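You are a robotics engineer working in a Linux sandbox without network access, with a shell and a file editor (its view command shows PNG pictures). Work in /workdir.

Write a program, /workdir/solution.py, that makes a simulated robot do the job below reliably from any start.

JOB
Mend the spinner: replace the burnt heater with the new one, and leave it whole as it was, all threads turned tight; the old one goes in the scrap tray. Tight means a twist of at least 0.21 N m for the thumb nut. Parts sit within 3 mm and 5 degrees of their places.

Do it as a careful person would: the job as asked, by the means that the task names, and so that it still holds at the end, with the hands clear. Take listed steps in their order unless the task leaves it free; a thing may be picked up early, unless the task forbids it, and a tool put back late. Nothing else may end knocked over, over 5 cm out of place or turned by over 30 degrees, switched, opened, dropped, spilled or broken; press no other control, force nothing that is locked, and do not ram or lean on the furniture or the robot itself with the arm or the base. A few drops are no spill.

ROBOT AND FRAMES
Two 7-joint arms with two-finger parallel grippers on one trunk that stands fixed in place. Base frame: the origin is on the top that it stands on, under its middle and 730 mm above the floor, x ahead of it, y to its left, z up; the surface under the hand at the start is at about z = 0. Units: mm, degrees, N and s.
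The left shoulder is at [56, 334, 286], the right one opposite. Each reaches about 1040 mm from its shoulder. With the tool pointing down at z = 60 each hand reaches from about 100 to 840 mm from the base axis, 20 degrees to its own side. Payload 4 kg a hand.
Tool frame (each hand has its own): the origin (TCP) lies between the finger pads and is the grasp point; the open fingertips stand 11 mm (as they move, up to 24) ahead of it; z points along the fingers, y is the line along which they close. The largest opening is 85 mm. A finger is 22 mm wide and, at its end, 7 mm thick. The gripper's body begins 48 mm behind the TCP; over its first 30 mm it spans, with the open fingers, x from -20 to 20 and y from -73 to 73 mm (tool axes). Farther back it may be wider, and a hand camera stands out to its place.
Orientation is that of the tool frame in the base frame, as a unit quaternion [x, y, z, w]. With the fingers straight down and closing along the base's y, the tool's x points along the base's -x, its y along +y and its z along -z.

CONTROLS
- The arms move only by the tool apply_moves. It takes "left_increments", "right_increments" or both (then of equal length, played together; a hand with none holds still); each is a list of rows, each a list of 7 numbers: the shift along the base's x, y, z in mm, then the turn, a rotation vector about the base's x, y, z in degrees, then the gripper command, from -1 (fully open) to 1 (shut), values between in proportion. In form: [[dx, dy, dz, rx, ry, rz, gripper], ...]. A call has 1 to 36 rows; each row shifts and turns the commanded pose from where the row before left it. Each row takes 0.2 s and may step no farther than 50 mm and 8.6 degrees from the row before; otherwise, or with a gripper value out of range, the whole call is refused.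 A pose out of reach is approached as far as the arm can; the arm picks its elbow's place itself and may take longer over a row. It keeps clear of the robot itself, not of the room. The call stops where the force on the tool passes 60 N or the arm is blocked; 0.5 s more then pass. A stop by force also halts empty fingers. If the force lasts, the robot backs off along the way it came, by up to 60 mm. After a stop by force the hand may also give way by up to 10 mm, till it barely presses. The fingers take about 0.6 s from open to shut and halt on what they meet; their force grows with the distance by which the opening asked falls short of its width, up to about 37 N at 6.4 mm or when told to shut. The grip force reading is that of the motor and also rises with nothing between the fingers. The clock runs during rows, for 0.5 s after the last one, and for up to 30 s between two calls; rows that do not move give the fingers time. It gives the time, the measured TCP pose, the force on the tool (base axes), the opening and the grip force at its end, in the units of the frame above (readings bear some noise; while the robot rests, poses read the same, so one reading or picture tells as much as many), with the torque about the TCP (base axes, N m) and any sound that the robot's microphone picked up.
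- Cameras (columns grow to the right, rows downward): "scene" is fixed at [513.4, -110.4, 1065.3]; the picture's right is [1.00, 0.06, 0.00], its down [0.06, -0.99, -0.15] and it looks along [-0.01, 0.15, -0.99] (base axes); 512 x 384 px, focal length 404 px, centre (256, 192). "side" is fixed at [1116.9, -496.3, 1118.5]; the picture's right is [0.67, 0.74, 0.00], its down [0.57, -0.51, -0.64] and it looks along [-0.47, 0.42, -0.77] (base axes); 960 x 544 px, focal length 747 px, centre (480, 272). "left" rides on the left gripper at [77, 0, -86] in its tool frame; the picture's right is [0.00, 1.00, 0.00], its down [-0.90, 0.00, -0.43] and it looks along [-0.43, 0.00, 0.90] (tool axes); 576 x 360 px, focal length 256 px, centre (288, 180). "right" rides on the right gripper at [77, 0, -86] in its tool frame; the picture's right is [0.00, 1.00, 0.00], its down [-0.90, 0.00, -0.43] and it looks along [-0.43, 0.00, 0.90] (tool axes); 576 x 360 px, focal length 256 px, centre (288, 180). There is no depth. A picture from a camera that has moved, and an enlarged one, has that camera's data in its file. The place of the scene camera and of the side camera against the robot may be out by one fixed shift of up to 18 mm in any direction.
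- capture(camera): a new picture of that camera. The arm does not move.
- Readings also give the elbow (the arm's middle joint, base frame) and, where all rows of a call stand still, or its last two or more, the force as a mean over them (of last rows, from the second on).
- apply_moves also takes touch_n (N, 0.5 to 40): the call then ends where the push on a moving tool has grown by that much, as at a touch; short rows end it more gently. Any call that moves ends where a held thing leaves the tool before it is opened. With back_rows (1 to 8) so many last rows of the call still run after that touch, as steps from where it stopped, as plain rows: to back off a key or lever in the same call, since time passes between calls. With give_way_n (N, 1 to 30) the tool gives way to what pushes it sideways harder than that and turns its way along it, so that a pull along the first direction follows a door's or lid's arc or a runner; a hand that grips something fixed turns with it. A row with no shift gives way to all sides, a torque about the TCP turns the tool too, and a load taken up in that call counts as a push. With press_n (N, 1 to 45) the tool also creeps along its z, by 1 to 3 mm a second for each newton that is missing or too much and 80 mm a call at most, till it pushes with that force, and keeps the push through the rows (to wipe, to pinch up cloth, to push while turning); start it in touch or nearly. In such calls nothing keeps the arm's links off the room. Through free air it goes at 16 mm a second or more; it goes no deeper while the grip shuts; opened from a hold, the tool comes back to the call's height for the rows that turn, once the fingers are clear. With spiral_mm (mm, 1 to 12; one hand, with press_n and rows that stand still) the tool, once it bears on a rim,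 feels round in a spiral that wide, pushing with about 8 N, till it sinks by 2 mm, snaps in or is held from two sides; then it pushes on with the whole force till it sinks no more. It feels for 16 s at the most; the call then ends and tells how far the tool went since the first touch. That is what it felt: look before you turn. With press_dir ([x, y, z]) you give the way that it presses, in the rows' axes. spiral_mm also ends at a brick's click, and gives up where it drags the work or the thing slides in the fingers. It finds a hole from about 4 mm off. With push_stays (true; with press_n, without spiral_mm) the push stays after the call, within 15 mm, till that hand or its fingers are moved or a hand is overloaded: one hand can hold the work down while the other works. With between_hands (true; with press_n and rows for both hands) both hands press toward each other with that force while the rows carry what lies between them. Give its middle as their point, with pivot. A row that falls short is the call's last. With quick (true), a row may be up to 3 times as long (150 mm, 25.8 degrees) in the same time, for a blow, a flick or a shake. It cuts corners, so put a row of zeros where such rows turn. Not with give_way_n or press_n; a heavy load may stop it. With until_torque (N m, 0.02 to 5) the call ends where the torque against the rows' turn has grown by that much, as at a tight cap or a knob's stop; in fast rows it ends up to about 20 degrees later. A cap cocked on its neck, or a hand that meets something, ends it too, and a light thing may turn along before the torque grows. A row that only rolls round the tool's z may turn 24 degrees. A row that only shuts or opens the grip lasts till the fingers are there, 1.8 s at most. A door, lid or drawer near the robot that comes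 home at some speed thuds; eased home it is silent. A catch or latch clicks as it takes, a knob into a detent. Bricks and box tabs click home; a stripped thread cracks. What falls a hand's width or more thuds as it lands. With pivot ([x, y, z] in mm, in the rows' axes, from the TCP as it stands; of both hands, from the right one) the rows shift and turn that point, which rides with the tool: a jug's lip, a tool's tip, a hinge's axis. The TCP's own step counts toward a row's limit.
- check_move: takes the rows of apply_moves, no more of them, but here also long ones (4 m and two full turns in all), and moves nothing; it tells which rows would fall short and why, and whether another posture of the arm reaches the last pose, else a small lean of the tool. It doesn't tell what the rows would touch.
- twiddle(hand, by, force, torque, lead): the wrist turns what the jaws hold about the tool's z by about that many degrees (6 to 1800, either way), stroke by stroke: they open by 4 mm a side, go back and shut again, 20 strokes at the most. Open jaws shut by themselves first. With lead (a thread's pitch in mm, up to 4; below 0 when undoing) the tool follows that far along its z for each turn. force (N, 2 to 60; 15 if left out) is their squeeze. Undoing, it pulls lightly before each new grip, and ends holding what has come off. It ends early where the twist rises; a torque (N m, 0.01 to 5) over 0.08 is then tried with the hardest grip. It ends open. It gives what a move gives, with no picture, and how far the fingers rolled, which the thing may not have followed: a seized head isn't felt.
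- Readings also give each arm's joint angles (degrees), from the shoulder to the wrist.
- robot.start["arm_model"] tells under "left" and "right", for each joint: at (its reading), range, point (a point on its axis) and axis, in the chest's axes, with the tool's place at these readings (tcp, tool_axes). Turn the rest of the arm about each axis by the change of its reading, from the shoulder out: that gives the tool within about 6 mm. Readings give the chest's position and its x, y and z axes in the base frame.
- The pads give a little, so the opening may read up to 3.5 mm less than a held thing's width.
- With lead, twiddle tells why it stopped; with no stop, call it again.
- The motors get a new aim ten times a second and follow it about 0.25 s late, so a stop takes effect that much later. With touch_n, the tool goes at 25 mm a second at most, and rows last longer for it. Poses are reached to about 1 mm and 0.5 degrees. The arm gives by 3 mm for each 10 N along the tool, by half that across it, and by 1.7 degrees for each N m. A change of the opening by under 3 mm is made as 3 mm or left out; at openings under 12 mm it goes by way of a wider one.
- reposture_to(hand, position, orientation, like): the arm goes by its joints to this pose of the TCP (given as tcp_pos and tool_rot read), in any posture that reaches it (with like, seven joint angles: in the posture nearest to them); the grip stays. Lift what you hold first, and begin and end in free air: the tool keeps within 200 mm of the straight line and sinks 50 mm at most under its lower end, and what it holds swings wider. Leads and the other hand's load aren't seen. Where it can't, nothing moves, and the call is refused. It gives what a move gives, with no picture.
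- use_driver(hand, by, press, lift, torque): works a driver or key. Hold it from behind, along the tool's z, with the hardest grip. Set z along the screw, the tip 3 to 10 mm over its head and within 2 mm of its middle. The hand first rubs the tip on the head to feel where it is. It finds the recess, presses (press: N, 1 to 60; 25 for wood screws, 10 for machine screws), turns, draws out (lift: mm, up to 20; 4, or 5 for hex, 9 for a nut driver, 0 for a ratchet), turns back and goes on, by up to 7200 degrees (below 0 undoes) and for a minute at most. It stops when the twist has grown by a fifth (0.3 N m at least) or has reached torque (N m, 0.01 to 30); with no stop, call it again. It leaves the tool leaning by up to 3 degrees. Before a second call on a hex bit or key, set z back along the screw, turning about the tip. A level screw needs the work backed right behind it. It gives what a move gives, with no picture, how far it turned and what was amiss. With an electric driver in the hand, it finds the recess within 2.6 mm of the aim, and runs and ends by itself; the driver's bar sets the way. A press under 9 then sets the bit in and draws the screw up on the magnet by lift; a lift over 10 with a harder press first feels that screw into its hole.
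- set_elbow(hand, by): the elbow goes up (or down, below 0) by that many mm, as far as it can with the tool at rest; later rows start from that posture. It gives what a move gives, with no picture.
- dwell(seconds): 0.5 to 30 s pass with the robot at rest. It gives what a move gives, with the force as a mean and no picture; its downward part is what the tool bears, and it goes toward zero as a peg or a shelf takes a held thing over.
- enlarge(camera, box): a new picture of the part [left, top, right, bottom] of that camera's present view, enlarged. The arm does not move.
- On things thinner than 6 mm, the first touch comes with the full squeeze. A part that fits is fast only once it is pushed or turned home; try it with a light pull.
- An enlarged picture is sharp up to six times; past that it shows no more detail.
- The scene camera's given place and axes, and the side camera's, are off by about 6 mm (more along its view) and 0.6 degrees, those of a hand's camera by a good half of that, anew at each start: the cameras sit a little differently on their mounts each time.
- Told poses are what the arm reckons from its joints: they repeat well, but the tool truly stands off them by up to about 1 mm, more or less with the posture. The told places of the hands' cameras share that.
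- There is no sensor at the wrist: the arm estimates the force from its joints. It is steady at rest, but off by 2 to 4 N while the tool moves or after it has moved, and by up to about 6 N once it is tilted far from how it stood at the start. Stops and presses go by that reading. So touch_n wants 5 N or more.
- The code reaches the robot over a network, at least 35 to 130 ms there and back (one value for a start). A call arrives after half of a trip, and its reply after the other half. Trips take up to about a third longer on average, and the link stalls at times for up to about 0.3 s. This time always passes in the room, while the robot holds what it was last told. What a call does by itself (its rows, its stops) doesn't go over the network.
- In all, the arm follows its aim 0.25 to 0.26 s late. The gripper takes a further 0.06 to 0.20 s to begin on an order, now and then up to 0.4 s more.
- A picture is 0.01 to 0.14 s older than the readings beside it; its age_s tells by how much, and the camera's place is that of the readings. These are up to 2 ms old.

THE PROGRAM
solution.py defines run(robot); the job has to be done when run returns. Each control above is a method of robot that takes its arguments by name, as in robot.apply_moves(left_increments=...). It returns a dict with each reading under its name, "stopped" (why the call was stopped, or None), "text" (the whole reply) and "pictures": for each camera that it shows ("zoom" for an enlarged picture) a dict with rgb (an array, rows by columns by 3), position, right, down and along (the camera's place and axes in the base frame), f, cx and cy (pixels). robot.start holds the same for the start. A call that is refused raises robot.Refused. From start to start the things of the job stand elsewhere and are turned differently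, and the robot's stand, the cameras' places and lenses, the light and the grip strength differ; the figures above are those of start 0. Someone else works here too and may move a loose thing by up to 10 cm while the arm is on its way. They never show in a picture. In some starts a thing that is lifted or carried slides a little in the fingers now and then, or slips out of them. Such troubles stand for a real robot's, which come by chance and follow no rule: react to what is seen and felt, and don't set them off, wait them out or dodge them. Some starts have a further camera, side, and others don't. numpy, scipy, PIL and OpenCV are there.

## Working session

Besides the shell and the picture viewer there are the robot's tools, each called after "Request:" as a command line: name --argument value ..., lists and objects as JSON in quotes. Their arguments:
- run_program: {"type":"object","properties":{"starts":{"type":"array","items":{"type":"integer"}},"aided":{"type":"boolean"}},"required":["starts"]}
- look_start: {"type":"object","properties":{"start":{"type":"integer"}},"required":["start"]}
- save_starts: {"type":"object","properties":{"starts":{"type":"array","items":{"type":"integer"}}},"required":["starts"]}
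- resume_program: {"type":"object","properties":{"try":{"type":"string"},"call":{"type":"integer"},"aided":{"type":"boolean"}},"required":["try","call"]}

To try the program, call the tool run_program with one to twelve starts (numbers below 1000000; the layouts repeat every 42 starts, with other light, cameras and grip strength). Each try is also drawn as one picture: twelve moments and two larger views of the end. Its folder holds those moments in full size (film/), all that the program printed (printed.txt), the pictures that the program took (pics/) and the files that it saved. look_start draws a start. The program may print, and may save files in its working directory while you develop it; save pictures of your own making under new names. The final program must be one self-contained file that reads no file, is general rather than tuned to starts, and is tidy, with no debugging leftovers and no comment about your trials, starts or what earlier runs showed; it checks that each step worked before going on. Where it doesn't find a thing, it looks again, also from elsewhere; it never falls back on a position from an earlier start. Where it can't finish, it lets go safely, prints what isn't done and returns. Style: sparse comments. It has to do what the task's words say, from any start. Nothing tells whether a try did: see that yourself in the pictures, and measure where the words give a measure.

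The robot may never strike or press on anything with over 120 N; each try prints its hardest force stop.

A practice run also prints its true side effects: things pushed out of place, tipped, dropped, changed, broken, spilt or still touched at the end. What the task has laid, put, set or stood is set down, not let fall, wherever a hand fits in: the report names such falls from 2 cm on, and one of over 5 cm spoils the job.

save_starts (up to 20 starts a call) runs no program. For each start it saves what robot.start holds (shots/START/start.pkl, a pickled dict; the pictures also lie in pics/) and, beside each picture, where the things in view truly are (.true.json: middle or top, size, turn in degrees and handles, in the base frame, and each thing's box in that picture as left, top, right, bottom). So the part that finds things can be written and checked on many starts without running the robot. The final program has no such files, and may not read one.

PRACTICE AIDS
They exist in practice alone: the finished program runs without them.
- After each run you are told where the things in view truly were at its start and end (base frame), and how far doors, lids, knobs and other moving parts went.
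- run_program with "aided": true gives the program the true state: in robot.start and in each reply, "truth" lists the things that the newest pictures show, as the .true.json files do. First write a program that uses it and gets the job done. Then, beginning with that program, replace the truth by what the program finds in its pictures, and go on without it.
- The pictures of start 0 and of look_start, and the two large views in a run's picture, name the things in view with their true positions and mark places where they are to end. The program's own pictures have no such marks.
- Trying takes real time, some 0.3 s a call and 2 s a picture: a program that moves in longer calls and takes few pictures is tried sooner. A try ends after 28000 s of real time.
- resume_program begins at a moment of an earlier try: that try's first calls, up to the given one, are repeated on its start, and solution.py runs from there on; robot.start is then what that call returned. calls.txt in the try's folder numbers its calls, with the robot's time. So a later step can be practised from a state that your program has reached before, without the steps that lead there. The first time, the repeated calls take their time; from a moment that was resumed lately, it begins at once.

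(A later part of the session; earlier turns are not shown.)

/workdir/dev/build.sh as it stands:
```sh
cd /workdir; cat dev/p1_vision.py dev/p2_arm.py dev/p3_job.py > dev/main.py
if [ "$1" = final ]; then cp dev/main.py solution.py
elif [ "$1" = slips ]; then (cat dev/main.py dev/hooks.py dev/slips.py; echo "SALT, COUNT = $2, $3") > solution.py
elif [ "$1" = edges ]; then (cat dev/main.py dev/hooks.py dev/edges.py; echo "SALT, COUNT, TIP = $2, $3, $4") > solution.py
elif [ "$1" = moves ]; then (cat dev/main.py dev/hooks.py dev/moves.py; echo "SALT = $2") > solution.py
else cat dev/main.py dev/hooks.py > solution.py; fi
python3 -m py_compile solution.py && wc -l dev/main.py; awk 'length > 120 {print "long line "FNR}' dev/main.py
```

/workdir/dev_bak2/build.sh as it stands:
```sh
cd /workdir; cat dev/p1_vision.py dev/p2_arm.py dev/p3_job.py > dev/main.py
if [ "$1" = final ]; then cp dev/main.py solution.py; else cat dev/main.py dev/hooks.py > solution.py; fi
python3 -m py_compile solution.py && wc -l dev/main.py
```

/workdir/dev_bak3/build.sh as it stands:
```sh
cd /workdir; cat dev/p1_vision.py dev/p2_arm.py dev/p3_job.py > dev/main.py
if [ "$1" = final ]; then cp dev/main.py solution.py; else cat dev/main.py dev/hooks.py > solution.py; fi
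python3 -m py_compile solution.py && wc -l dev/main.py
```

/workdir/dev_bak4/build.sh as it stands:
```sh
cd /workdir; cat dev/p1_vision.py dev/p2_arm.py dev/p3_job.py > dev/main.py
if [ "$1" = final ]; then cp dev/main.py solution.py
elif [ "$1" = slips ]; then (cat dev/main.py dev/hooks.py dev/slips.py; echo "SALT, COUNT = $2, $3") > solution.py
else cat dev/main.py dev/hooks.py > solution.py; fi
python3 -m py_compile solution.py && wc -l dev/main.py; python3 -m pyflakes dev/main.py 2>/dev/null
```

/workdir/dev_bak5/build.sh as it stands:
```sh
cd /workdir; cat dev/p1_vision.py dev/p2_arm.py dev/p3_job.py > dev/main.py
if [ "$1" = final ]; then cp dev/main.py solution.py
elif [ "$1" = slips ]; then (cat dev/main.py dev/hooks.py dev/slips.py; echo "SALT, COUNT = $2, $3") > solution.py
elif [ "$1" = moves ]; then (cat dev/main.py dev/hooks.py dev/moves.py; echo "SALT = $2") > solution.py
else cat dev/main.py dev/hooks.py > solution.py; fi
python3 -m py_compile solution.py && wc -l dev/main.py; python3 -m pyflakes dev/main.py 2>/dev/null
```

View /workdir/runs/031_start31/film.png

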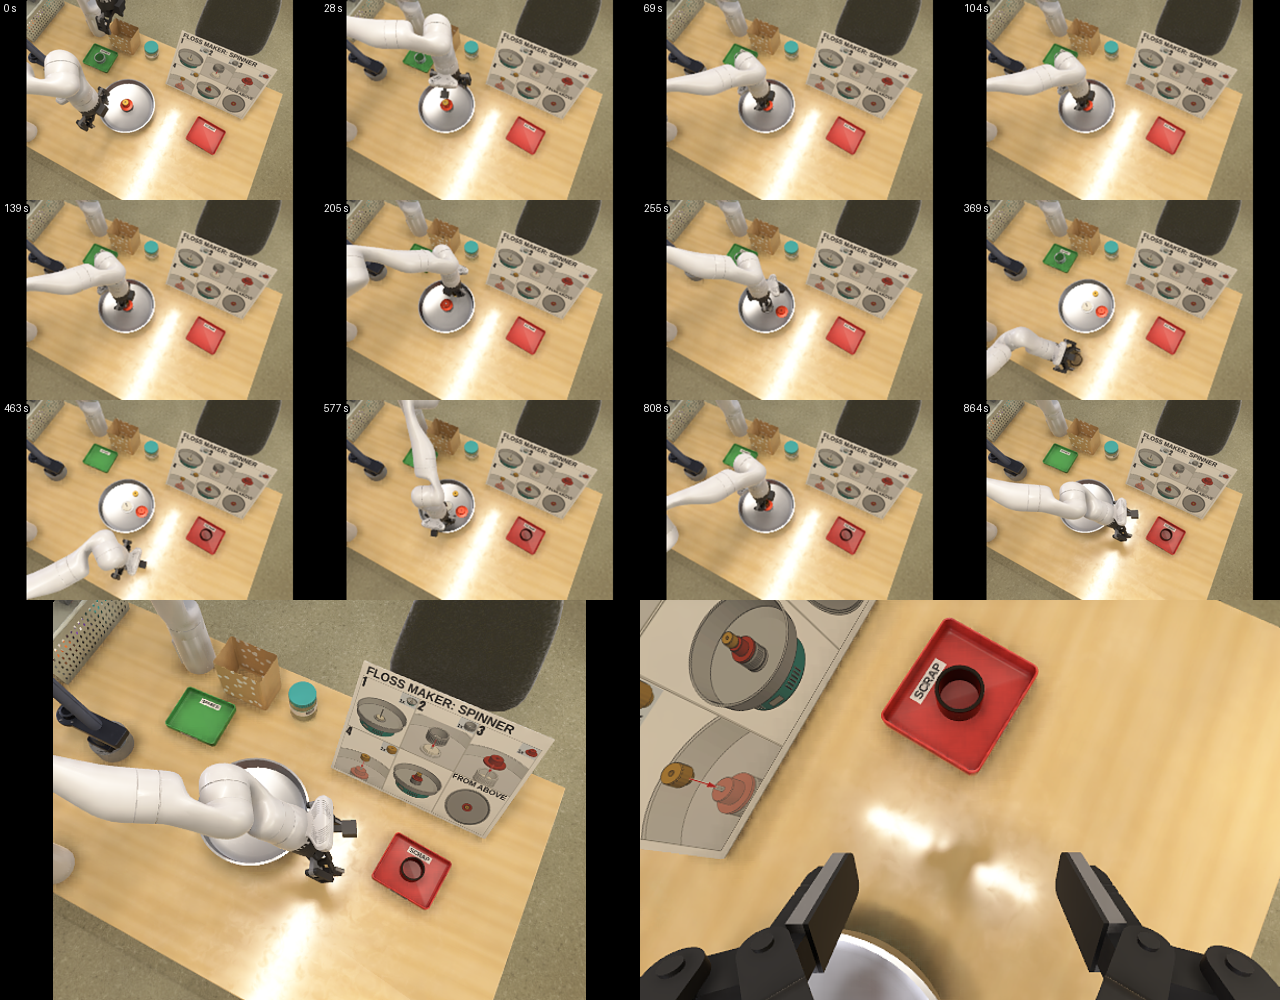

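```bash
cd /workdir && sh dev/build.sh final && cp -r dev dev_bak6 2>/dev/null; grep -c 'truth\|LOG' solution.py
```

```text
1202 dev/main.py
0
```

Request:
run_program --starts '[124,125,126,127,128,129,130,131,132,133,134,135]'

```text
start 124: the program ran to its end; ended at 553 s after 289 calls; force stops 0; side effects: none; picture: runs/032_start124/film.png
truly, at the start (base frame, mm): hire floss maker middle [422.0, 20.0, 58.0], turned 11.0 degrees; new heater middle [129.0, 144.0, 17.0], turned -6.0 degrees; spinner lid middle [422.0, 20.0, 92.0], turned 11.0 degrees; thumb nut middle [422.0, 20.0, 114.0], turned 11.0 degrees; burnt heater middle [422.0, 20.0, 71.0], turned 11.0 degrees; scrap tray top [775.0, 47.0, 4.0], turned -35.0 degrees; favour jar lid middle [400.0, 315.0, 81.0], turned -180.0 degrees; favour jar middle [400.0, 315.0, 43.0], turned -180.0 degrees; kraft party bag middle [240.0, 315.0, 59.0]; floss maker leaflet middle [742.0, 298.0, 133.0], turned -2.0 degrees
truly, at the end (base frame, mm): hire floss maker middle [422.0, 20.0, 58.0], turned 11.0 degrees; new heater middle [423.0, 21.0, 71.0], turned -43.0 degrees; spinner lid middle [422.0, 21.0, 92.0], turned -2.0 degrees; thumb nut middle [422.0, 20.0, 113.0], turned 35.0 degrees; burnt heater middle [776.0, 48.0, 17.0], turned -5.0 degrees; scrap tray top [775.0, 47.0, 4.0], turned -35.0 degrees; scrap tray middle [775.0, 47.0, 11.0], turned -35.0 degrees; floss maker leaflet middle [742.0, 298.0, 133.0], turned -2.0 degrees; favour jar lid middle [400.0, 315.0, 81.0], turned -180.0 degrees; kraft party bag middle [240.0, 315.0, 59.0]; favour jar middle [400.0, 315.0, 43.0], turned -180.0 degrees
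The spinner is mended.

start 125: the program ran to its end; ended at 582 s after 283 calls; force stops 0; side effects: none; picture: runs/032_start125/film.png
truly, at the start (base frame, mm): hire floss maker middle [314.0, -200.0, 58.0], turned -76.0 degrees; new heater middle [154.0, 91.0, 17.0], turned -75.0 degrees; spinner lid middle [314.0, -200.0, 92.0], turned -76.0 degrees; thumb nut middle [314.0, -200.0, 114.0], turned -75.0 degrees; burnt heater middle [314.0, -200.0, 71.0], turned -76.0 degrees; scrap tray top [613.0, -401.0, 4.0], turned -49.0 degrees; favour jar lid middle [506.0, 81.0, 81.0], turned 135.0 degrees; favour jar middle [506.0, 81.0, 43.0], turned 135.0 degrees; floss maker leaflet middle [774.0, -199.0, 133.0], turned -44.0 degrees; kraft party bag middle [392.0, 194.0, 59.0]; scrap tray middle [613.0, -401.0, 11.0], turned -49.0 degrees
truly, at the end (base frame, mm): hire floss maker middle [314.0, -200.0, 58.0], turned -76.0 degrees; new heater middle [314.0, -201.0, 71.0], turned -125.0 degrees; spinner lid middle [314.0, -200.0, 92.0], turned -87.0 degrees; thumb nut middle [314.0, -200.0, 113.0], turned -32.0 degrees; burnt heater middle [613.0, -400.0, 17.0], turned -112.0 degrees; scrap tray top [613.0, -401.0, 4.0], turned -49.0 degrees; scrap tray middle [613.0, -401.0, 11.0], turned -49.0 degrees; floss maker leaflet middle [774.0, -199.0, 133.0], turned -44.0 degrees
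The spinner is mended.

start 126: the program ran to its end; ended at 580 s after 292 calls; force stops 0; side effects: none; picture: runs/032_start126/film.png
truly, at the start (base frame, mm): hire floss maker middle [465.0, -24.0, 58.0], turned 31.0 degrees; new heater middle [146.0, 101.0, 17.0], turned -12.0 degrees; spinner lid middle [465.0, -24.0, 92.0], turned 31.0 degrees; thumb nut middle [465.0, -24.0, 114.0], turned 31.0 degrees; burnt heater middle [465.0, -24.0, 71.0], turned 31.0 degrees; scrap tray top [789.0, 78.0, 4.0], turned 11.0 degrees; favour jar lid middle [400.0, 315.0, 81.0], turned -180.0 degrees; favour jar middle [400.0, 315.0, 43.0], turned -180.0 degrees; kraft party bag middle [240.0, 315.0, 59.0]; floss maker leaflet middle [672.0, 292.0, 133.0], turned 6.0 degrees
truly, at the end (base frame, mm): hire floss maker middle [465.0, -24.0, 58.0], turned 31.0 degrees; new heater middle [466.0, -24.0, 71.0], turned -53.0 degrees; spinner lid middle [466.0, -23.0, 92.0], turned 19.0 degrees; thumb nut middle [465.0, -24.0, 113.0], turned 73.0 degrees; burnt heater middle [790.0, 79.0, 17.0], turned 24.0 degrees; scrap tray top [789.0, 78.0, 4.0], turned 11.0 degrees; scrap tray middle [789.0, 78.0, 11.0], turned 11.0 degrees; floss maker leaflet middle [672.0, 292.0, 133.0], turned 6.0 degrees; favour jar lid middle [400.0, 315.0, 81.0], turned -180.0 degrees; kraft party bag middle [240.0, 315.0, 59.0]; favour jar middle [400.0, 315.0, 43.0], turned -180.0 degrees
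The spinner is mended.

start 127: the program ran to its end; ended at 678 s after 340 calls; force stops 0; side effects: none; picture: runs/032_start127/film.png
truly, at the start (base frame, mm): hire floss maker middle [443.0, 4.0, 58.0], turned -22.0 degrees; new heater middle [168.0, 55.0, 17.0], turned 9.0 degrees; spinner lid middle [443.0, 4.0, 92.0], turned -22.0 degrees; thumb nut middle [443.0, 4.0, 114.0], turned -22.0 degrees; burnt heater middle [443.0, 4.0, 71.0], turned -22.0 degrees; scrap tray top [767.0, 19.0, 4.0], turned 7.0 degrees; favour jar lid middle [400.0, 315.0, 81.0], turned -180.0 degrees; favour jar middle [400.0, 315.0, 43.0], turned -180.0 degrees; kraft party bag middle [240.0, 315.0, 59.0]; spares tray middle [167.0, 59.0, 11.0], turned 9.0 degrees; floss maker leaflet middle [750.0, 298.0, 133.0], turned 4.0 degrees
truly, at the end (base frame, mm): hire floss maker middle [443.0, 5.0, 58.0], turned -22.0 degrees; new heater middle [442.0, 5.0, 71.0], turned -29.0 degrees; spinner lid middle [442.0, 5.0, 92.0], turned -37.0 degrees; thumb nut middle [443.0, 5.0, 113.0], turned 11.0 degrees; burnt heater middle [767.0, 20.0, 17.0], turned -37.0 degrees; scrap tray top [767.0, 19.0, 4.0], turned 7.0 degrees; scrap tray middle [767.0, 19.0, 11.0], turned 7.0 degrees; floss maker leaflet middle [750.0, 298.0, 133.0], turned 4.0 degrees; favour jar lid middle [400.0, 315.0, 81.0], turned -180.0 degrees; kraft party bag middle [240.0, 315.0, 59.0]; favour jar middle [400.0, 315.0, 43.0], turned -180.0 degrees
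The spinner is mended.

start 128: the program ran to its end; ended at 556 s after 283 calls; force stops 0; side effects: none; picture: runs/032_start128/film.png
truly, at the start (base frame, mm): hire floss maker middle [414.0, -24.0, 58.0], turned 10.0 degrees; new heater middle [157.0, 97.0, 17.0], turned -13.0 degrees; spinner lid middle [414.0, -24.0, 92.0], turned 10.0 degrees; thumb nut middle [414.0, -24.0, 114.0], turned 10.0 degrees; burnt heater middle [414.0, -24.0, 71.0], turned 10.0 degrees; scrap tray top [762.0, 26.0, 4.0], turned -22.0 degrees; favour jar lid middle [350.0, 315.0, 81.0], turned -180.0 degrees; favour jar middle [350.0, 315.0, 43.0], turned -180.0 degrees; kraft party bag middle [190.0, 315.0, 59.0]; spares tray middle [158.0, 100.0, 11.0], turned -13.0 degrees
truly, at the end (base frame, mm): hire floss maker middle [414.0, -24.0, 58.0], turned 10.0 degrees; new heater middle [414.0, -24.0, 71.0], turned -50.0 degrees; spinner lid middle [414.0, -24.0, 92.0], turned -4.0 degrees; thumb nut middle [414.0, -24.0, 113.0], turned 48.0 degrees; burnt heater middle [763.0, 28.0, 17.0], turned -4.0 degrees; scrap tray top [762.0, 26.0, 4.0], turned -22.0 degrees; scrap tray middle [762.0, 26.0, 11.0], turned -22.0 degrees; floss maker leaflet middle [725.0, 290.0, 133.0], turned 2.0 degrees; favour jar lid middle [350.0, 315.0, 81.0], turned -180.0 degrees; kraft party bag middle [190.0, 315.0, 59.0]; favour jar middle [350.0, 315.0, 43.0], turned -180.0 degrees
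The spinner is mended.

start 129: the program ran to its end; ended at 568 s after 288 calls; force stops 0; side effects: none; picture: runs/032_start129/film.png
truly, at the start (base frame, mm): hire floss maker middle [449.0, -44.0, 58.0], turned 27.0 degrees; new heater middle [165.0, 99.0, 17.0], turned -25.0 degrees; spinner lid middle [449.0, -44.0, 92.0], turned 27.0 degrees; thumb nut middle [449.0, -44.0, 114.0], turned 27.0 degrees; burnt heater middle [449.0, -44.0, 71.0], turned 27.0 degrees; scrap tray top [765.0, 68.0, 4.0], turned 15.0 degrees; favour jar lid middle [400.0, 315.0, 81.0], turned -180.0 degrees; favour jar middle [400.0, 315.0, 43.0], turned -180.0 degrees; kraft party bag middle [240.0, 315.0, 59.0]; floss maker leaflet middle [736.0, 292.0, 133.0], turned 2.0 degrees; spares tray middle [166.0, 103.0, 11.0], turned -25.0 degrees
truly, at the end (base frame, mm): hire floss maker middle [449.0, -44.0, 58.0], turned 27.0 degrees; new heater middle [449.0, -44.0, 71.0], turned -68.0 degrees; spinner lid middle [449.0, -44.0, 92.0], turned 14.0 degrees; thumb nut middle [449.0, -44.0, 113.0], turned 56.0 degrees; burnt heater middle [767.0, 69.0, 17.0], turned 17.0 degrees; scrap tray top [765.0, 68.0, 4.0], turned 15.0 degrees; scrap tray middle [765.0, 68.0, 11.0], turned 15.0 degrees; floss maker leaflet middle [736.0, 292.0, 133.0], turned 2.0 degrees; favour jar lid middle [400.0, 315.0, 81.0], turned -180.0 degrees; kraft party bag middle [240.0, 315.0, 59.0]; favour jar middle [400.0, 315.0, 43.0], turned -180.0 degrees
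The spinner is mended.

start 130: the program ran to its end; ended at 596 s after 283 calls; force stops 0; side effects: none; picture: runs/032_start130/film.png
truly, at the start (base frame, mm): hire floss maker middle [267.0, -136.0, 58.0], turned -81.0 degrees; new heater middle [312.0, 228.0, 17.0], turned -104.0 degrees; spinner lid middle [267.0, -136.0, 92.0], turned -81.0 degrees; thumb nut middle [267.0, -136.0, 114.0], turned -81.0 degrees; burnt heater middle [267.0, -136.0, 71.0], turned -81.0 degrees; scrap tray top [340.0, -461.0, 4.0], turned -93.0 degrees; floss maker leaflet middle [543.0, -354.0, 133.0], turned -89.0 degrees; scrap tray middle [340.0, -461.0, 11.0], turned -93.0 degrees; favour jar lid middle [565.0, -50.0, 81.0], turned 90.0 degrees; kraft party bag middle [565.0, 110.0, 59.0]; favour jar middle [565.0, -50.0, 43.0], turned 90.0 degrees
truly, at the end (base frame, mm): hire floss maker middle [267.0, -136.0, 58.0], turned -81.0 degrees; new heater middle [267.0, -135.0, 71.0], turned -126.0 degrees; spinner lid middle [267.0, -136.0, 92.0], turned -91.0 degrees; thumb nut middle [267.0, -136.0, 113.0], turned -45.0 degrees; burnt heater middle [342.0, -461.0, 17.0], turned -149.0 degrees; scrap tray top [340.0, -461.0, 4.0], turned -93.0 degrees; scrap tray middle [340.0, -461.0, 11.0], turned -93.0 degrees; floss maker leaflet middle [543.0, -354.0, 133.0], turned -89.0 degrees
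The spinner is mended.

start 131: the program ran to its end; ended at 665 s after 385 calls; force stops 0; side effects: none; picture: runs/032_start131/film.png
truly, at the start (base frame, mm): hire floss maker middle [263.0, -206.0, 58.0], turned -52.0 degrees; new heater middle [156.0, 116.0, 17.0], turned -26.0 degrees; spinner lid middle [263.0, -206.0, 92.0], turned -52.0 degrees; thumb nut middle [263.0, -206.0, 114.0], turned -52.0 degrees; burnt heater middle [263.0, -206.0, 71.0], turned -52.0 degrees; scrap tray top [614.0, -377.0, 4.0], turned -80.0 degrees; favour jar lid middle [506.0, 81.0, 81.0], turned 135.0 degrees; favour jar middle [506.0, 81.0, 43.0], turned 135.0 degrees; floss maker leaflet middle [713.0, -123.0, 133.0], turned -46.0 degrees; kraft party bag middle [392.0, 194.0, 59.0]
truly, at the end (base frame, mm): hire floss maker middle [264.0, -206.0, 58.0], turned -52.0 degrees; new heater middle [264.0, -206.0, 71.0], turned -73.0 degrees; spinner lid middle [264.0, -207.0, 92.0], turned -61.0 degrees; thumb nut middle [264.0, -206.0, 113.0], turned -4.0 degrees; burnt heater middle [613.0, -377.0, 17.0], turned -88.0 degrees; scrap tray top [614.0, -377.0, 4.0], turned -80.0 degrees; scrap tray middle [614.0, -377.0, 11.0], turned -80.0 degrees; floss maker leaflet middle [713.0, -123.0, 133.0], turned -46.0 degrees
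The spinner is mended.

start 132: the program ran to its end; ended at 592 s after 294 calls; force stops 0; side effects: none; picture: runs/032_start132/film.png
truly, at the start (base frame, mm): hire floss maker middle [474.0, 19.0, 58.0], turned -24.0 degrees; new heater middle [188.0, 100.0, 17.0], turned -22.0 degrees; spinner lid middle [474.0, 19.0, 92.0], turned -24.0 degrees; thumb nut middle [474.0, 19.0, 114.0], turned -24.0 degrees; burnt heater middle [474.0, 19.0, 71.0], turned -24.0 degrees; scrap tray top [788.0, 93.0, 4.0], turned -3.0 degrees; favour jar lid middle [400.0, 315.0, 81.0], turned -180.0 degrees; favour jar middle [400.0, 315.0, 43.0], turned -180.0 degrees; kraft party bag middle [240.0, 315.0, 59.0]; spares tray middle [189.0, 104.0, 11.0], turned -22.0 degrees
truly, at the end (base frame, mm): hire floss maker middle [474.0, 18.0, 58.0], turned -24.0 degrees; new heater middle [474.0, 18.0, 71.0], turned -58.0 degrees; spinner lid middle [474.0, 19.0, 92.0], turned 23.0 degrees; thumb nut middle [474.0, 18.0, 113.0], turned 14.0 degrees; burnt heater middle [790.0, 93.0, 17.0], turned -39.0 degrees; scrap tray top [788.0, 93.0, 4.0], turned -3.0 degrees; scrap tray middle [788.0, 93.0, 11.0], turned -3.0 degrees; floss maker leaflet middle [740.0, 310.0, 133.0], turned -1.0 degrees; favour jar lid middle [400.0, 315.0, 81.0], turned -180.0 degrees; kraft party bag middle [240.0, 315.0, 59.0]; favour jar middle [400.0, 315.0, 43.0], turned -180.0 degrees
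The spinner is mended.

start 133: the program ran to its end; ended at 562 s after 282 calls; force stops 0; side effects: none; picture: runs/032_start133/film.png
truly, at the start (base frame, mm): hire floss maker middle [336.0, -159.0, 58.0], turned -64.0 degrees; new heater middle [149.0, 118.0, 17.0], turned -60.0 degrees; spinner lid middle [336.0, -159.0, 92.0], turned -64.0 degrees; thumb nut middle [336.0, -159.0, 114.0], turned -64.0 degrees; burnt heater middle [336.0, -159.0, 71.0], turned -64.0 degrees; scrap tray top [623.0, -368.0, 4.0], turned -10.0 degrees; favour jar lid middle [506.0, 81.0, 81.0], turned 135.0 degrees; favour jar middle [506.0, 81.0, 43.0], turned 135.0 degrees; kraft party bag middle [392.0, 194.0, 59.0]; scrap tray middle [623.0, -368.0, 11.0], turned -10.0 degrees; floss maker leaflet middle [739.0, -167.0, 133.0], turned -45.0 degrees
truly, at the end (base frame, mm): hire floss maker middle [336.0, -159.0, 58.0], turned -64.0 degrees; new heater middle [336.0, -158.0, 71.0], turned -103.0 degrees; spinner lid middle [336.0, -158.0, 92.0], turned -76.0 degrees; thumb nut middle [336.0, -159.0, 113.0], turned -25.0 degrees; burnt heater middle [623.0, -368.0, 17.0], turned -100.0 degrees; scrap tray top [624.0, -368.0, 4.0], turned -10.0 degrees; scrap tray middle [624.0, -368.0, 11.0], turned -10.0 degrees; floss maker leaflet middle [739.0, -167.0, 133.0], turned -45.0 degrees
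The spinner is mended.

start 134: the program ran to its end; ended at 583 s after 287 calls; force stops 0; side effects: none; picture: runs/032_start134/film.png
truly, at the start (base frame, mm): hire floss maker middle [438.0, 7.0, 58.0], turned 14.0 degrees; new heater middle [148.0, 159.0, 17.0], turned 0.0 degrees; spinner lid middle [438.0, 7.0, 92.0], turned 14.0 degrees; thumb nut middle [438.0, 7.0, 114.0], turned 14.0 degrees; burnt heater middle [438.0, 7.0, 71.0], turned 14.0 degrees; scrap tray top [828.0, 30.0, 4.0], turned 4.0 degrees; favour jar lid middle [400.0, 315.0, 81.0], turned -180.0 degrees; favour jar middle [400.0, 315.0, 43.0], turned -180.0 degrees; kraft party bag middle [240.0, 315.0, 59.0]; floss maker leaflet middle [685.0, 302.0, 133.0], turned 3.0 degrees
truly, at the end (base frame, mm): hire floss maker middle [438.0, 7.0, 58.0], turned 14.0 degrees; new heater middle [438.0, 6.0, 71.0], turned -37.0 degrees; spinner lid middle [438.0, 6.0, 92.0], turned 0.0 degrees; thumb nut middle [438.0, 7.0, 113.0], turned 65.0 degrees; burnt heater middle [829.0, 31.0, 17.0], turned -3.0 degrees; scrap tray top [828.0, 30.0, 4.0], turned 4.0 degrees; scrap tray middle [828.0, 30.0, 11.0], turned 4.0 degrees; floss maker leaflet middle [685.0, 302.0, 133.0], turned 3.0 degrees; favour jar lid middle [400.0, 315.0, 81.0], turned -180.0 degrees; kraft party bag middle [240.0, 315.0, 59.0]; favour jar middle [400.0, 315.0, 43.0], turned -180.0 degrees
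The spinner is mended.

start 135: the program ran to its end; ended at 590 s after 297 calls; force stops 0; side effects: none; picture: runs/032_start135/film.png
truly, at the start (base frame, mm): hire floss maker middle [481.0, -47.0, 58.0], turned 24.0 degrees; new heater middle [160.0, 141.0, 17.0], turned -23.0 degrees; spinner lid middle [481.0, -47.0, 92.0], turned 24.0 degrees; thumb nut middle [481.0, -47.0, 114.0], turned 24.0 degrees; burnt heater middle [481.0, -47.0, 71.0], turned 24.0 degrees; scrap tray top [755.0, 40.0, 4.0], turned 12.0 degrees; favour jar lid middle [400.0, 315.0, 81.0], turned -180.0 degrees; favour jar middle [400.0, 315.0, 43.0], turned -180.0 degrees; floss maker leaflet middle [667.0, 289.0, 133.0], turned -1.0 degrees; kraft party bag middle [240.0, 315.0, 59.0]; spares tray middle [161.0, 145.0, 11.0], turned -23.0 degrees
truly, at the end (base frame, mm): hire floss maker middle [481.0, -47.0, 58.0], turned 24.0 degrees; new heater middle [481.0, -46.0, 71.0], turned -68.0 degrees; spinner lid middle [482.0, -46.0, 92.0], turned 10.0 degrees; thumb nut middle [481.0, -47.0, 113.0], turned 56.0 degrees; burnt heater middle [755.0, 41.0, 17.0], turned 18.0 degrees; scrap tray top [755.0, 40.0, 4.0], turned 12.0 degrees; scrap tray middle [755.0, 40.0, 11.0], turned 12.0 degrees; floss maker leaflet middle [667.0, 289.0, 133.0], turned -1.0 degrees; favour jar lid middle [400.0, 315.0, 81.0], turned -180.0 degrees; kraft party bag middle [240.0, 315.0, 59.0]; favour jar middle [400.0, 315.0, 43.0], turned -180.0 degrees
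The spinner is mended.
```

```bash
cd /workdir && ls runs/032_start131; sed -n 1,3p runs/032_start131/calls.txt | cut -c1-300; for s in 131 127; do echo == $s; awk '{print $0}' runs/032_start$s/calls.txt | cut -c1-110 | tail -n 135 | awk 'NR%3==0' ; done | head -100
```

```text
calls.txt
film
film.png
pics
printed.txt
solution.py
1 1.3 s apply_moves
2 2.0 s apply_moves
3 6.4 s apply_moves
== 131
253 422.9 s apply_moves
256 425.3 s apply_moves
259 430.0 s apply_moves
262 434.3 s dwell
265 435.6 s enlarge
268 439.1 s apply_moves
271 442.8 s apply_moves
274 446.2 s apply_moves
277 448.2 s apply_moves
280 452.2 s enlarge
283 454.6 s enlarge
286 459.0 s apply_moves
289 461.9 s apply_moves
292 464.8 s apply_moves
295 467.0 s capture
298 469.4 s enlarge
301 472.1 s enlarge
304 475.7 s enlarge
307 480.1 s apply_moves
310 484.3 s apply_moves
313 486.5 s dwell
316 489.1 s apply_moves
319 492.8 s apply_moves
322 495.0 s enlarge
325 498.2 s enlarge
328 504.6 s apply_moves
331 515.3 s apply_moves
334 531.9 s apply_moves
337 542.1 s apply_moves
340 558.5 s apply_moves
343 568.5 s apply_moves
346 585.2 s apply_moves
349 594.8 s apply_moves
352 611.4 s apply_moves
355 621.4 s apply_moves
358 633.8 s apply_moves
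361 639.2 s apply_moves
364 642.0 s apply_moves
367 644.9 s apply_moves
370 647.8 s apply_moves
373 653.2 s apply_moves
376 656.2 s apply_moves
379 660.8 s apply_moves
382 662.9 s dwell
385 664.5 s apply_moves
== 127
208 434.8 s apply_moves
211 437.3 s apply_moves
214 441.4 s apply_moves
217 445.7 s apply_moves
220 447.9 s dwell
223 451.6 s apply_moves
226 454.9 s apply_moves
229 457.2 s enlarge
232 460.5 s dwell
235 462.3 s apply_moves
238 464.6 s enlarge
241 469.2 s dwell
244 471.4 s apply_moves
247 477.1 s apply_moves
250 480.5 s dwell
253 481.8 s enlarge
256 485.4 s apply_moves
259 488.9 s apply_moves
262 491.5 s apply_moves
265 493.9 s apply_moves
268 501.3 s apply_moves
271 518.7 s apply_moves
274 529.1 s apply_moves
277 545.8 s apply_moves
280 555.7 s apply_moves
283 572.2 s apply_moves
286 582.1 s apply_moves
289 598.8 s apply_moves
292 608.9 s apply_moves
295 630.0 s apply_moves
298 634.3 s apply_moves
301 637.8 s apply_moves
304 640.7 s apply_moves
307 643.6 s apply_moves
310 646.5 s apply_moves
313 649.4 s apply_moves
316 652.5 s apply_moves
319 657.0 s apply_moves
322 659.9 s apply_moves
325 662.8 s apply_moves
328 668.3 s apply_moves
331 670.7 s apply_moves
334 674.0 s apply_moves
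337 676.2 s dwell
340 677.9 s apply_moves
```

```bash
cd /workdir && cp solution.py final_v2.py && sh dev/build.sh && cat dev/sum.py | head -60
```

```text
1202 dev/main.py
import sys,re,glob,os,numpy as np
for d in sys.argv[1:]:
    L=open(d+'/log.txt').read().split('\n')
    calls=[l for l in L if re.match(r'\s*#\d+',l)]
    cnt=lambda k:sum(1 for l in L if l.strip().startswith('> '+k))
    num=lambda s:np.array([float(x) for x in re.findall(r'-?\d+\.?\d*',s)])
    err=[0]; gaps=[]; slid=[]; last=None
    ev=[]
    for l in L:
        s=l.strip()
        if s.startswith('< measure (((') and 'None' not in s:
            v=num(s); e=np.abs(v[:3]-v[4:7]).max()
            err.append(e)
            if e>1.6 or v[3]>0: ev.append(s)
        if s.startswith('< lower'): gaps.append(round(float(s.split()[2]),1))
        if s.startswith('< hold (True'): last=num(s)
        if s.startswith('< see_in_hand (True'):
            v=num(s)
            if last is not None and (np.abs(v[:4]-last[:4]).max()>1.8 or len(v)>7 and (v[7]>2 or np.abs(v[:3]-v[4:7]).max()>1.6)): ev.append('slid %s -> %s'%(last,v[:8]))
        if '!!' in s and 'favour box' not in s: ev.append(s)
        if re.match(r'< (measure \(None|see_in_hand \(False|hold \(False|fit_on False|set_down False|assemble False|scrap_old False|is_tight False|is_seated False|is_scrapped False|centre_in_tray True|tighten False)',s): ev.append(s)
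        elif s.startswith('#') and re.search(r"sound|heard|thud|crack|right hand out|blocked|left the|leaves",s): ev.append(re.sub(r"\[\"right joints allow[^\"]*\",?",'',re.sub(r' J \[[^]]*\]','',s)))
        elif s.startswith('. calibrate worst') and float(s.split()[-1])>1.2: ev.append(s)
    print(os.path.basename(d.rstrip('/')), *calls[-1].split()[:2], 'meas',cnt('measure'),'err %.1f'%max(err),'tray',cnt('see_tray'),'pick',cnt('pick'),'gaps',[g for g in gaps if abs(g)>1.2], open(d+'/printed.txt').read().strip()[:120].replace('\n',' | ').replace('The spinner is mended.','OK'))
    for e in ev[:14]: print('    ',re.sub(' +',' ',e)[:230])
```

Request:
run_program --starts '[131,127,200,201,202,203,204,205,206,207,208,209]' --aided true

```text
start 131: the program ran to its end; ended at 891 s after 398 calls; force stops 0; side effects: none; picture: runs/033_start131/film.png
truly, at the start (base frame, mm): hire floss maker middle [263.0, -206.0, 58.0], turned -52.0 degrees; new heater middle [156.0, 116.0, 17.0], turned -26.0 degrees; spinner lid middle [263.0, -206.0, 92.0], turned -52.0 degrees; thumb nut middle [263.0, -206.0, 114.0], turned -52.0 degrees; burnt heater middle [263.0, -206.0, 71.0], turned -52.0 degrees; scrap tray top [614.0, -377.0, 4.0], turned -80.0 degrees; favour jar lid middle [506.0, 81.0, 81.0], turned 135.0 degrees; favour jar middle [506.0, 81.0, 43.0], turned 135.0 degrees; floss maker leaflet middle [713.0, -123.0, 133.0], turned -46.0 degrees; kraft party bag middle [392.0, 194.0, 59.0]
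truly, at the end (base frame, mm): hire floss maker middle [264.0, -206.0, 58.0], turned -52.0 degrees; new heater middle [264.0, -207.0, 71.0], turned -73.0 degrees; spinner lid middle [264.0, -207.0, 92.0], turned -62.0 degrees; thumb nut middle [264.0, -206.0, 113.0], turned 25.0 degrees; burnt heater middle [614.0, -377.0, 17.0], turned -88.0 degrees; scrap tray top [614.0, -377.0, 4.0], turned -80.0 degrees; scrap tray middle [614.0, -377.0, 11.0], turned -80.0 degrees; floss maker leaflet middle [713.0, -123.0, 133.0], turned -46.0 degrees
The spinner is mended.

start 127: the program ran to its end; ended at 627 s after 302 calls; force stops 0; side effects: none; picture: runs/033_start127/film.png
truly, at the start (base frame, mm): hire floss maker middle [443.0, 4.0, 58.0], turned -22.0 degrees; new heater middle [168.0, 55.0, 17.0], turned 9.0 degrees; spinner lid middle [443.0, 4.0, 92.0], turned -22.0 degrees; thumb nut middle [443.0, 4.0, 114.0], turned -22.0 degrees; burnt heater middle [443.0, 4.0, 71.0], turned -22.0 degrees; scrap tray top [767.0, 19.0, 4.0], turned 7.0 degrees; favour jar lid middle [400.0, 315.0, 81.0], turned -180.0 degrees; favour jar middle [400.0, 315.0, 43.0], turned -180.0 degrees; kraft party bag middle [240.0, 315.0, 59.0]; spares tray middle [167.0, 59.0, 11.0], turned 9.0 degrees; floss maker leaflet middle [750.0, 298.0, 133.0], turned 4.0 degrees
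truly, at the end (base frame, mm): hire floss maker middle [443.0, 5.0, 58.0], turned -22.0 degrees; new heater middle [442.0, 4.0, 71.0], turned -24.0 degrees; spinner lid middle [443.0, 4.0, 92.0], turned -35.0 degrees; thumb nut middle [443.0, 5.0, 113.0], turned 14.0 degrees; burnt heater middle [767.0, 20.0, 17.0], turned -37.0 degrees; scrap tray top [767.0, 19.0, 4.0], turned 7.0 degrees; scrap tray middle [767.0, 19.0, 11.0], turned 7.0 degrees; floss maker leaflet middle [750.0, 298.0, 133.0], turned 4.0 degrees; favour jar lid middle [400.0, 315.0, 81.0], turned -180.0 degrees; kraft party bag middle [240.0, 315.0, 59.0]; favour jar middle [400.0, 315.0, 43.0], turned -180.0 degrees
The spinner is mended.

start 200: the program ran to its end; ended at 588 s after 282 calls; force stops 0; side effects: none; picture: runs/033_start200/film.png
truly, at the start (base frame, mm): hire floss maker middle [315.0, -187.0, 58.0], turned -15.0 degrees; new heater middle [132.0, 114.0, 17.0], turned -22.0 degrees; spinner lid middle [315.0, -187.0, 92.0], turned -15.0 degrees; thumb nut middle [315.0, -187.0, 114.0], turned -15.0 degrees; burnt heater middle [315.0, -187.0, 71.0], turned -15.0 degrees; scrap tray top [574.0, -327.0, 4.0], turned -33.0 degrees; favour jar lid middle [506.0, 81.0, 81.0], turned 135.0 degrees; favour jar middle [506.0, 81.0, 43.0], turned 135.0 degrees; kraft party bag middle [392.0, 194.0, 59.0]; scrap tray middle [574.0, -327.0, 11.0], turned -33.0 degrees
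truly, at the end (base frame, mm): hire floss maker middle [315.0, -187.0, 58.0], turned -15.0 degrees; new heater middle [315.0, -187.0, 71.0], turned -76.0 degrees; spinner lid middle [315.0, -188.0, 92.0], turned -26.0 degrees; thumb nut middle [315.0, -187.0, 113.0], turned 31.0 degrees; burnt heater middle [575.0, -328.0, 17.0], turned -44.0 degrees; scrap tray top [574.0, -327.0, 4.0], turned -33.0 degrees; scrap tray middle [574.0, -327.0, 11.0], turned -33.0 degrees; floss maker leaflet middle [714.0, -165.0, 133.0], turned -48.0 degrees
The spinner is mended.

start 201: the program ran to its end; ended at 596 s after 283 calls; force stops 0; side effects: none; picture: runs/033_start201/film.png
truly, at the start (base frame, mm): hire floss maker middle [305.0, -223.0, 58.0], turned -67.0 degrees; new heater middle [128.0, 102.0, 17.0], turned -72.0 degrees; spinner lid middle [305.0, -223.0, 92.0], turned -67.0 degrees; thumb nut middle [305.0, -223.0, 114.0], turned -67.0 degrees; burnt heater middle [305.0, -223.0, 71.0], turned -67.0 degrees; scrap tray top [603.0, -427.0, 4.0], turned -81.0 degrees; favour jar lid middle [506.0, 81.0, 81.0], turned 135.0 degrees; favour jar middle [506.0, 81.0, 43.0], turned 135.0 degrees; scrap tray middle [603.0, -427.0, 11.0], turned -81.0 degrees; kraft party bag middle [392.0, 194.0, 59.0]; floss maker leaflet middle [711.0, -151.0, 133.0], turned -43.0 degrees
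truly, at the end (base frame, mm): hire floss maker middle [305.0, -223.0, 58.0], turned -67.0 degrees; new heater middle [305.0, -223.0, 71.0], turned -130.0 degrees; spinner lid middle [305.0, -223.0, 92.0], turned -79.0 degrees; thumb nut middle [305.0, -223.0, 113.0], turned -36.0 degrees; burnt heater middle [604.0, -427.0, 17.0], turned -101.0 degrees; scrap tray top [603.0, -427.0, 4.0], turned -81.0 degrees; scrap tray middle [603.0, -427.0, 11.0], turned -81.0 degrees; floss maker leaflet middle [711.0, -151.0, 133.0], turned -43.0 degrees
The spinner is mended.

start 202: the program ran to its end; ended at 592 s after 284 calls; force stops 0; side effects: none; picture: runs/033_start202/film.png
truly, at the start (base frame, mm): hire floss maker middle [306.0, -224.0, 58.0], turned -29.0 degrees; new heater middle [270.0, 108.0, 17.0], turned -43.0 degrees; spinner lid middle [306.0, -224.0, 92.0], turned -29.0 degrees; thumb nut middle [306.0, -224.0, 114.0], turned -29.0 degrees; burnt heater middle [306.0, -224.0, 71.0], turned -29.0 degrees; scrap tray top [557.0, -388.0, 4.0], turned -44.0 degrees; favour jar lid middle [506.0, 81.0, 81.0], turned 135.0 degrees; favour jar middle [506.0, 81.0, 43.0], turned 135.0 degrees; floss maker leaflet middle [704.0, -152.0, 133.0], turned -44.0 degrees; scrap tray middle [557.0, -388.0, 11.0], turned -44.0 degrees; kraft party bag middle [392.0, 194.0, 59.0]; spares tray middle [273.0, 111.0, 11.0], turned -43.0 degrees
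truly, at the end (base frame, mm): hire floss maker middle [307.0, -224.0, 58.0], turned -29.0 degrees; new heater middle [307.0, -224.0, 71.0], turned -83.0 degrees; spinner lid middle [307.0, -223.0, 92.0], turned -39.0 degrees; thumb nut middle [307.0, -224.0, 113.0], turned 21.0 degrees; burnt heater middle [558.0, -388.0, 17.0], turned -58.0 degrees; scrap tray top [557.0, -389.0, 4.0], turned -44.0 degrees; scrap tray middle [557.0, -389.0, 11.0], turned -44.0 degrees; floss maker leaflet middle [704.0, -152.0, 133.0], turned -44.0 degrees
The spinner is mended.

start 203: the program ran to its end; ended at 573 s after 287 calls; force stops 0; side effects: none; picture: runs/033_start203/film.png
truly, at the start (base frame, mm): hire floss maker middle [510.0, 10.0, 58.0], turned -9.0 degrees; new heater middle [172.0, 19.0, 17.0], turned 27.0 degrees; spinner lid middle [510.0, 10.0, 92.0], turned -9.0 degrees; thumb nut middle [510.0, 10.0, 114.0], turned -9.0 degrees; burnt heater middle [510.0, 10.0, 71.0], turned -9.0 degrees; scrap tray top [758.0, 51.0, 4.0], turned 1.0 degrees; favour jar lid middle [400.0, 315.0, 81.0], turned -180.0 degrees; kraft party bag middle [240.0, 315.0, 59.0]; favour jar middle [400.0, 315.0, 43.0], turned -180.0 degrees
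truly, at the end (base frame, mm): hire floss maker middle [510.0, 10.0, 58.0], turned -9.0 degrees; new heater middle [511.0, 10.0, 71.0], turned -8.0 degrees; spinner lid middle [511.0, 10.0, 92.0], turned -22.0 degrees; thumb nut middle [510.0, 10.0, 113.0], turned 28.0 degrees; burnt heater middle [759.0, 51.0, 17.0], turned -17.0 degrees; scrap tray top [758.0, 51.0, 4.0], turned 1.0 degrees; scrap tray middle [758.0, 51.0, 11.0], turned 1.0 degrees; floss maker leaflet middle [771.0, 293.0, 133.0], turned 3.0 degrees; favour jar lid middle [400.0, 315.0, 81.0], turned -180.0 degrees; kraft party bag middle [240.0, 315.0, 59.0]; favour jar middle [400.0, 315.0, 43.0], turned -180.0 degrees
The spinner is mended.

start 204: the program ran to its end; ended at 558 s after 285 calls; force stops 0; side effects: none; picture: runs/033_start204/film.png
truly, at the start (base frame, mm): hire floss maker middle [329.0, -245.0, 58.0], turned -68.0 degrees; new heater middle [156.0, 60.0, 17.0], turned -52.0 degrees; spinner lid middle [329.0, -245.0, 92.0], turned -68.0 degrees; thumb nut middle [329.0, -245.0, 114.0], turned -68.0 degrees; burnt heater middle [329.0, -245.0, 71.0], turned -68.0 degrees; scrap tray top [601.0, -412.0, 4.0], turned -58.0 degrees; favour jar lid middle [506.0, 11.0, 81.0], turned 135.0 degrees; favour jar middle [506.0, 11.0, 43.0], turned 135.0 degrees; kraft party bag middle [392.0, 124.0, 59.0]; scrap tray middle [601.0, -412.0, 11.0], turned -58.0 degrees
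truly, at the end (base frame, mm): hire floss maker middle [329.0, -245.0, 58.0], turned -68.0 degrees; new heater middle [329.0, -245.0, 71.0], turned -112.0 degrees; spinner lid middle [329.0, -245.0, 92.0], turned -79.0 degrees; thumb nut middle [329.0, -245.0, 113.0], turned -20.0 degrees; burnt heater middle [600.0, -412.0, 17.0], turned -94.0 degrees; scrap tray top [601.0, -412.0, 4.0], turned -58.0 degrees; scrap tray middle [601.0, -412.0, 11.0], turned -58.0 degrees; floss maker leaflet middle [732.0, -218.0, 133.0], turned -43.0 degrees
The spinner is mended.

start 205: the program ran to its end; ended at 579 s after 284 calls; force stops 0; side effects: none; picture: runs/033_start205/film.png
truly, at the start (base frame, mm): hire floss maker middle [474.0, 17.0, 58.0], turned 15.0 degrees; new heater middle [148.0, 18.0, 17.0], turned -4.0 degrees; spinner lid middle [474.0, 17.0, 92.0], turned 15.0 degrees; thumb nut middle [474.0, 17.0, 114.0], turned 15.0 degrees; burnt heater middle [474.0, 17.0, 71.0], turned 15.0 degrees; scrap tray top [811.0, 109.0, 4.0], turned 16.0 degrees; favour jar lid middle [400.0, 315.0, 81.0], turned -180.0 degrees; favour jar middle [400.0, 315.0, 43.0], turned -180.0 degrees; kraft party bag middle [240.0, 315.0, 59.0]
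truly, at the end (base frame, mm): hire floss maker middle [474.0, 17.0, 58.0], turned 15.0 degrees; new heater middle [473.0, 17.0, 71.0], turned -9.0 degrees; spinner lid middle [474.0, 17.0, 92.0], turned 2.0 degrees; thumb nut middle [474.0, 17.0, 113.0], turned 74.0 degrees; burnt heater middle [810.0, 110.0, 17.0], turned 5.0 degrees; scrap tray top [811.0, 109.0, 4.0], turned 16.0 degrees; scrap tray middle [811.0, 109.0, 11.0], turned 16.0 degrees; floss maker leaflet middle [779.0, 315.0, 133.0], turned 1.0 degrees; favour jar lid middle [400.0, 315.0, 81.0], turned -180.0 degrees; kraft party bag middle [240.0, 315.0, 59.0]; favour jar middle [400.0, 315.0, 43.0], turned -180.0 degrees
truly, parts that move: second chair seat turns from 0 (shut) to 360 (open) degrees: 0 at the start, 0 to 0 on the way, 0 at the end
The spinner is mended.

start 206: the program ran to its end; ended at 583 s after 287 calls; force stops 0; side effects: none; picture: runs/033_start206/film.png
truly, at the start (base frame, mm): hire floss maker middle [197.0, -155.0, 58.0], turned -39.0 degrees; new heater middle [90.0, 134.0, 17.0], turned -16.0 degrees; spinner lid middle [197.0, -155.0, 92.0], turned -39.0 degrees; thumb nut middle [197.0, -155.0, 114.0], turned -39.0 degrees; burnt heater middle [197.0, -155.0, 71.0], turned -39.0 degrees; scrap tray top [522.0, -353.0, 4.0], turned -54.0 degrees; favour jar lid middle [435.0, 81.0, 81.0], turned 135.0 degrees; scrap tray middle [522.0, -353.0, 11.0], turned -54.0 degrees; floss maker leaflet middle [660.0, -165.0, 133.0], turned -44.0 degrees; favour jar middle [435.0, 81.0, 43.0], turned 135.0 degrees
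truly, at the end (base frame, mm): hire floss maker middle [198.0, -154.0, 58.0], turned -39.0 degrees; new heater middle [198.0, -154.0, 71.0], turned -51.0 degrees; spinner lid middle [197.0, -155.0, 92.0], turned -53.0 degrees; thumb nut middle [198.0, -154.0, 113.0], turned -3.0 degrees; burnt heater middle [522.0, -353.0, 17.0], turned -97.0 degrees; scrap tray top [522.0, -353.0, 4.0], turned -54.0 degrees; scrap tray middle [522.0, -353.0, 11.0], turned -54.0 degrees; floss maker leaflet middle [660.0, -165.0, 133.0], turned -44.0 degrees
The spinner is mended.

start 207: the program ran to its end; ended at 649 s after 328 calls; force stops 0; side effects: none; picture: runs/033_start207/film.png
truly, at the start (base frame, mm): hire floss maker middle [455.0, 4.0, 58.0], turned 13.0 degrees; new heater middle [131.0, 130.0, 17.0], turned 1.0 degrees; spinner lid middle [455.0, 4.0, 92.0], turned 13.0 degrees; thumb nut middle [455.0, 4.0, 114.0], turned 13.0 degrees; burnt heater middle [455.0, 4.0, 71.0], turned 13.0 degrees; scrap tray top [753.0, 22.0, 4.0], turned 3.0 degrees; favour jar lid middle [400.0, 315.0, 81.0], turned -180.0 degrees; favour jar middle [400.0, 315.0, 43.0], turned -180.0 degrees; floss maker leaflet middle [686.0, 289.0, 133.0], turned 3.0 degrees; kraft party bag middle [240.0, 315.0, 59.0]
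truly, at the end (base frame, mm): hire floss maker middle [455.0, 4.0, 58.0], turned 13.0 degrees; new heater middle [454.0, 3.0, 71.0], turned -37.0 degrees; spinner lid middle [454.0, 3.0, 92.0], turned -2.0 degrees; thumb nut middle [455.0, 4.0, 113.0], turned 65.0 degrees; burnt heater middle [754.0, 21.0, 17.0], turned 0.0 degrees; scrap tray top [753.0, 22.0, 4.0], turned 3.0 degrees; scrap tray middle [753.0, 22.0, 11.0], turned 3.0 degrees; floss maker leaflet middle [686.0, 289.0, 133.0], turned 3.0 degrees; favour jar lid middle [400.0, 315.0, 81.0], turned -180.0 degrees; kraft party bag middle [240.0, 315.0, 59.0]; favour jar middle [400.0, 315.0, 43.0], turned -180.0 degrees
The spinner is mended.

start 208: the program ran to its end; ended at 588 s after 297 calls; force stops 0; side effects: none; picture: runs/033_start208/film.png
truly, at the start (base frame, mm): hire floss maker middle [422.0, 20.0, 58.0], turned 11.0 degrees; new heater middle [129.0, 144.0, 17.0], turned -6.0 degrees; spinner lid middle [422.0, 20.0, 92.0], turned 11.0 degrees; thumb nut middle [422.0, 20.0, 114.0], turned 11.0 degrees; burnt heater middle [422.0, 20.0, 71.0], turned 11.0 degrees; scrap tray top [775.0, 47.0, 4.0], turned -35.0 degrees; favour jar lid middle [400.0, 315.0, 81.0], turned -180.0 degrees; kraft party bag middle [240.0, 315.0, 59.0]; favour jar middle [400.0, 315.0, 43.0], turned -180.0 degrees; spares tray middle [130.0, 148.0, 11.0], turned -6.0 degrees
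truly, at the end (base frame, mm): hire floss maker middle [422.0, 20.0, 58.0], turned 11.0 degrees; new heater middle [422.0, 21.0, 71.0], turned -44.0 degrees; spinner lid middle [422.0, 21.0, 92.0], turned -2.0 degrees; thumb nut middle [422.0, 20.0, 113.0], turned 50.0 degrees; burnt heater middle [776.0, 47.0, 17.0], turned -5.0 degrees; scrap tray top [775.0, 47.0, 4.0], turned -35.0 degrees; scrap tray middle [775.0, 47.0, 11.0], turned -35.0 degrees; floss maker leaflet middle [742.0, 298.0, 133.0], turned -2.0 degrees; favour jar lid middle [400.0, 315.0, 81.0], turned -180.0 degrees; kraft party bag middle [240.0, 315.0, 59.0]; favour jar middle [400.0, 315.0, 43.0], turned -180.0 degrees
The spinner is mended.

start 209: the program ran to its end; ended at 593 s after 288 calls; force stops 0; side effects: none; picture: runs/033_start209/film.png
truly, at the start (base frame, mm): hire floss maker middle [314.0, -200.0, 58.0], turned -76.0 degrees; new heater middle [154.0, 92.0, 17.0], turned -75.0 degrees; spinner lid middle [314.0, -200.0, 92.0], turned -76.0 degrees; thumb nut middle [314.0, -200.0, 114.0], turned -75.0 degrees; burnt heater middle [314.0, -200.0, 71.0], turned -76.0 degrees; scrap tray top [613.0, -401.0, 4.0], turned -49.0 degrees; favour jar lid middle [506.0, 81.0, 81.0], turned 135.0 degrees; favour jar middle [506.0, 81.0, 43.0], turned 135.0 degrees; kraft party bag middle [392.0, 194.0, 59.0]; floss maker leaflet middle [774.0, -199.0, 133.0], turned -44.0 degrees
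truly, at the end (base frame, mm): hire floss maker middle [314.0, -200.0, 58.0], turned -76.0 degrees; new heater middle [314.0, -200.0, 71.0], turned -125.0 degrees; spinner lid middle [314.0, -200.0, 92.0], turned -86.0 degrees; thumb nut middle [314.0, -200.0, 113.0], turned -33.0 degrees; burnt heater middle [613.0, -400.0, 17.0], turned -110.0 degrees; scrap tray top [613.0, -401.0, 4.0], turned -49.0 degrees; scrap tray middle [613.0, -401.0, 11.0], turned -49.0 degrees; floss maker leaflet middle [774.0, -199.0, 133.0], turned -44.0 degrees
The spinner is mended.
```

```bash
cd /workdir && cmp final_v2.py dev/main.py && echo same; python3 dev/sum.py runs/033_start* | cut -c1-240
```

```text
same
033_start127 #302 t627 meas 9 err 1.1 tray 3 pick 5 gaps [] OK
     < is_tight False
033_start131 #398 t891 meas 11 err 6.5 tray 4 pick 5 gaps [24.3] OK
     < measure ((([ 263.9, -202.2, 128. ]), 'tilt 0.0'), 'TRUE', (([ 263. , -206. , 121.5]), 0, 'age', 0))
     < is_seated False
033_start200 #282 t588 meas 9 err 0.9 tray 3 pick 5 gaps [2.8] OK
     slid [ 0.1 -0. -0.4 0. ] -> [ 0.5 0.2 4.7 0. 0.3 -0.6 4.7 0. ]
033_start201 #283 t596 meas 9 err 0.8 tray 3 pick 5 gaps [] OK
033_start202 #284 t592 meas 9 err 1.3 tray 3 pick 5 gaps [] OK
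033_start203 #287 t573 meas 9 err 1.0 tray 3 pick 5 gaps [] OK
033_start204 #285 t558 meas 9 err 0.7 tray 3 pick 5 gaps [] OK
033_start205 #284 t579 meas 9 err 1.8 tray 3 pick 5 gaps [] OK
     < measure ((([472.2, 17.1, 84. ]), 'tilt 0.0'), 'TRUE', (([474., 17., 84.]), 0, 'age', 0))
     < measure ((([472.4, 17.3, 105. ]), 'tilt 0.0'), 'TRUE', (([474., 17., 105.]), 0, 'age', 0))
033_start206 #287 t583 meas 9 err 0.6 tray 3 pick 5 gaps [3.3] OK
033_start207 #328 t649 meas 12 err 0.7 tray 4 pick 5 gaps [] OK
     < measure (None, 'TRUE', (([158., 166., 30.]), 0, 'age', 0))
     < centre_in_tray True
033_start208 #297 t588 meas 9 err 1.2 tray 3 pick 5 gaps [24.0] OK
033_start209 #288 t593 meas 9 err 1.3 tray 4 pick 5 gaps [] OK
```

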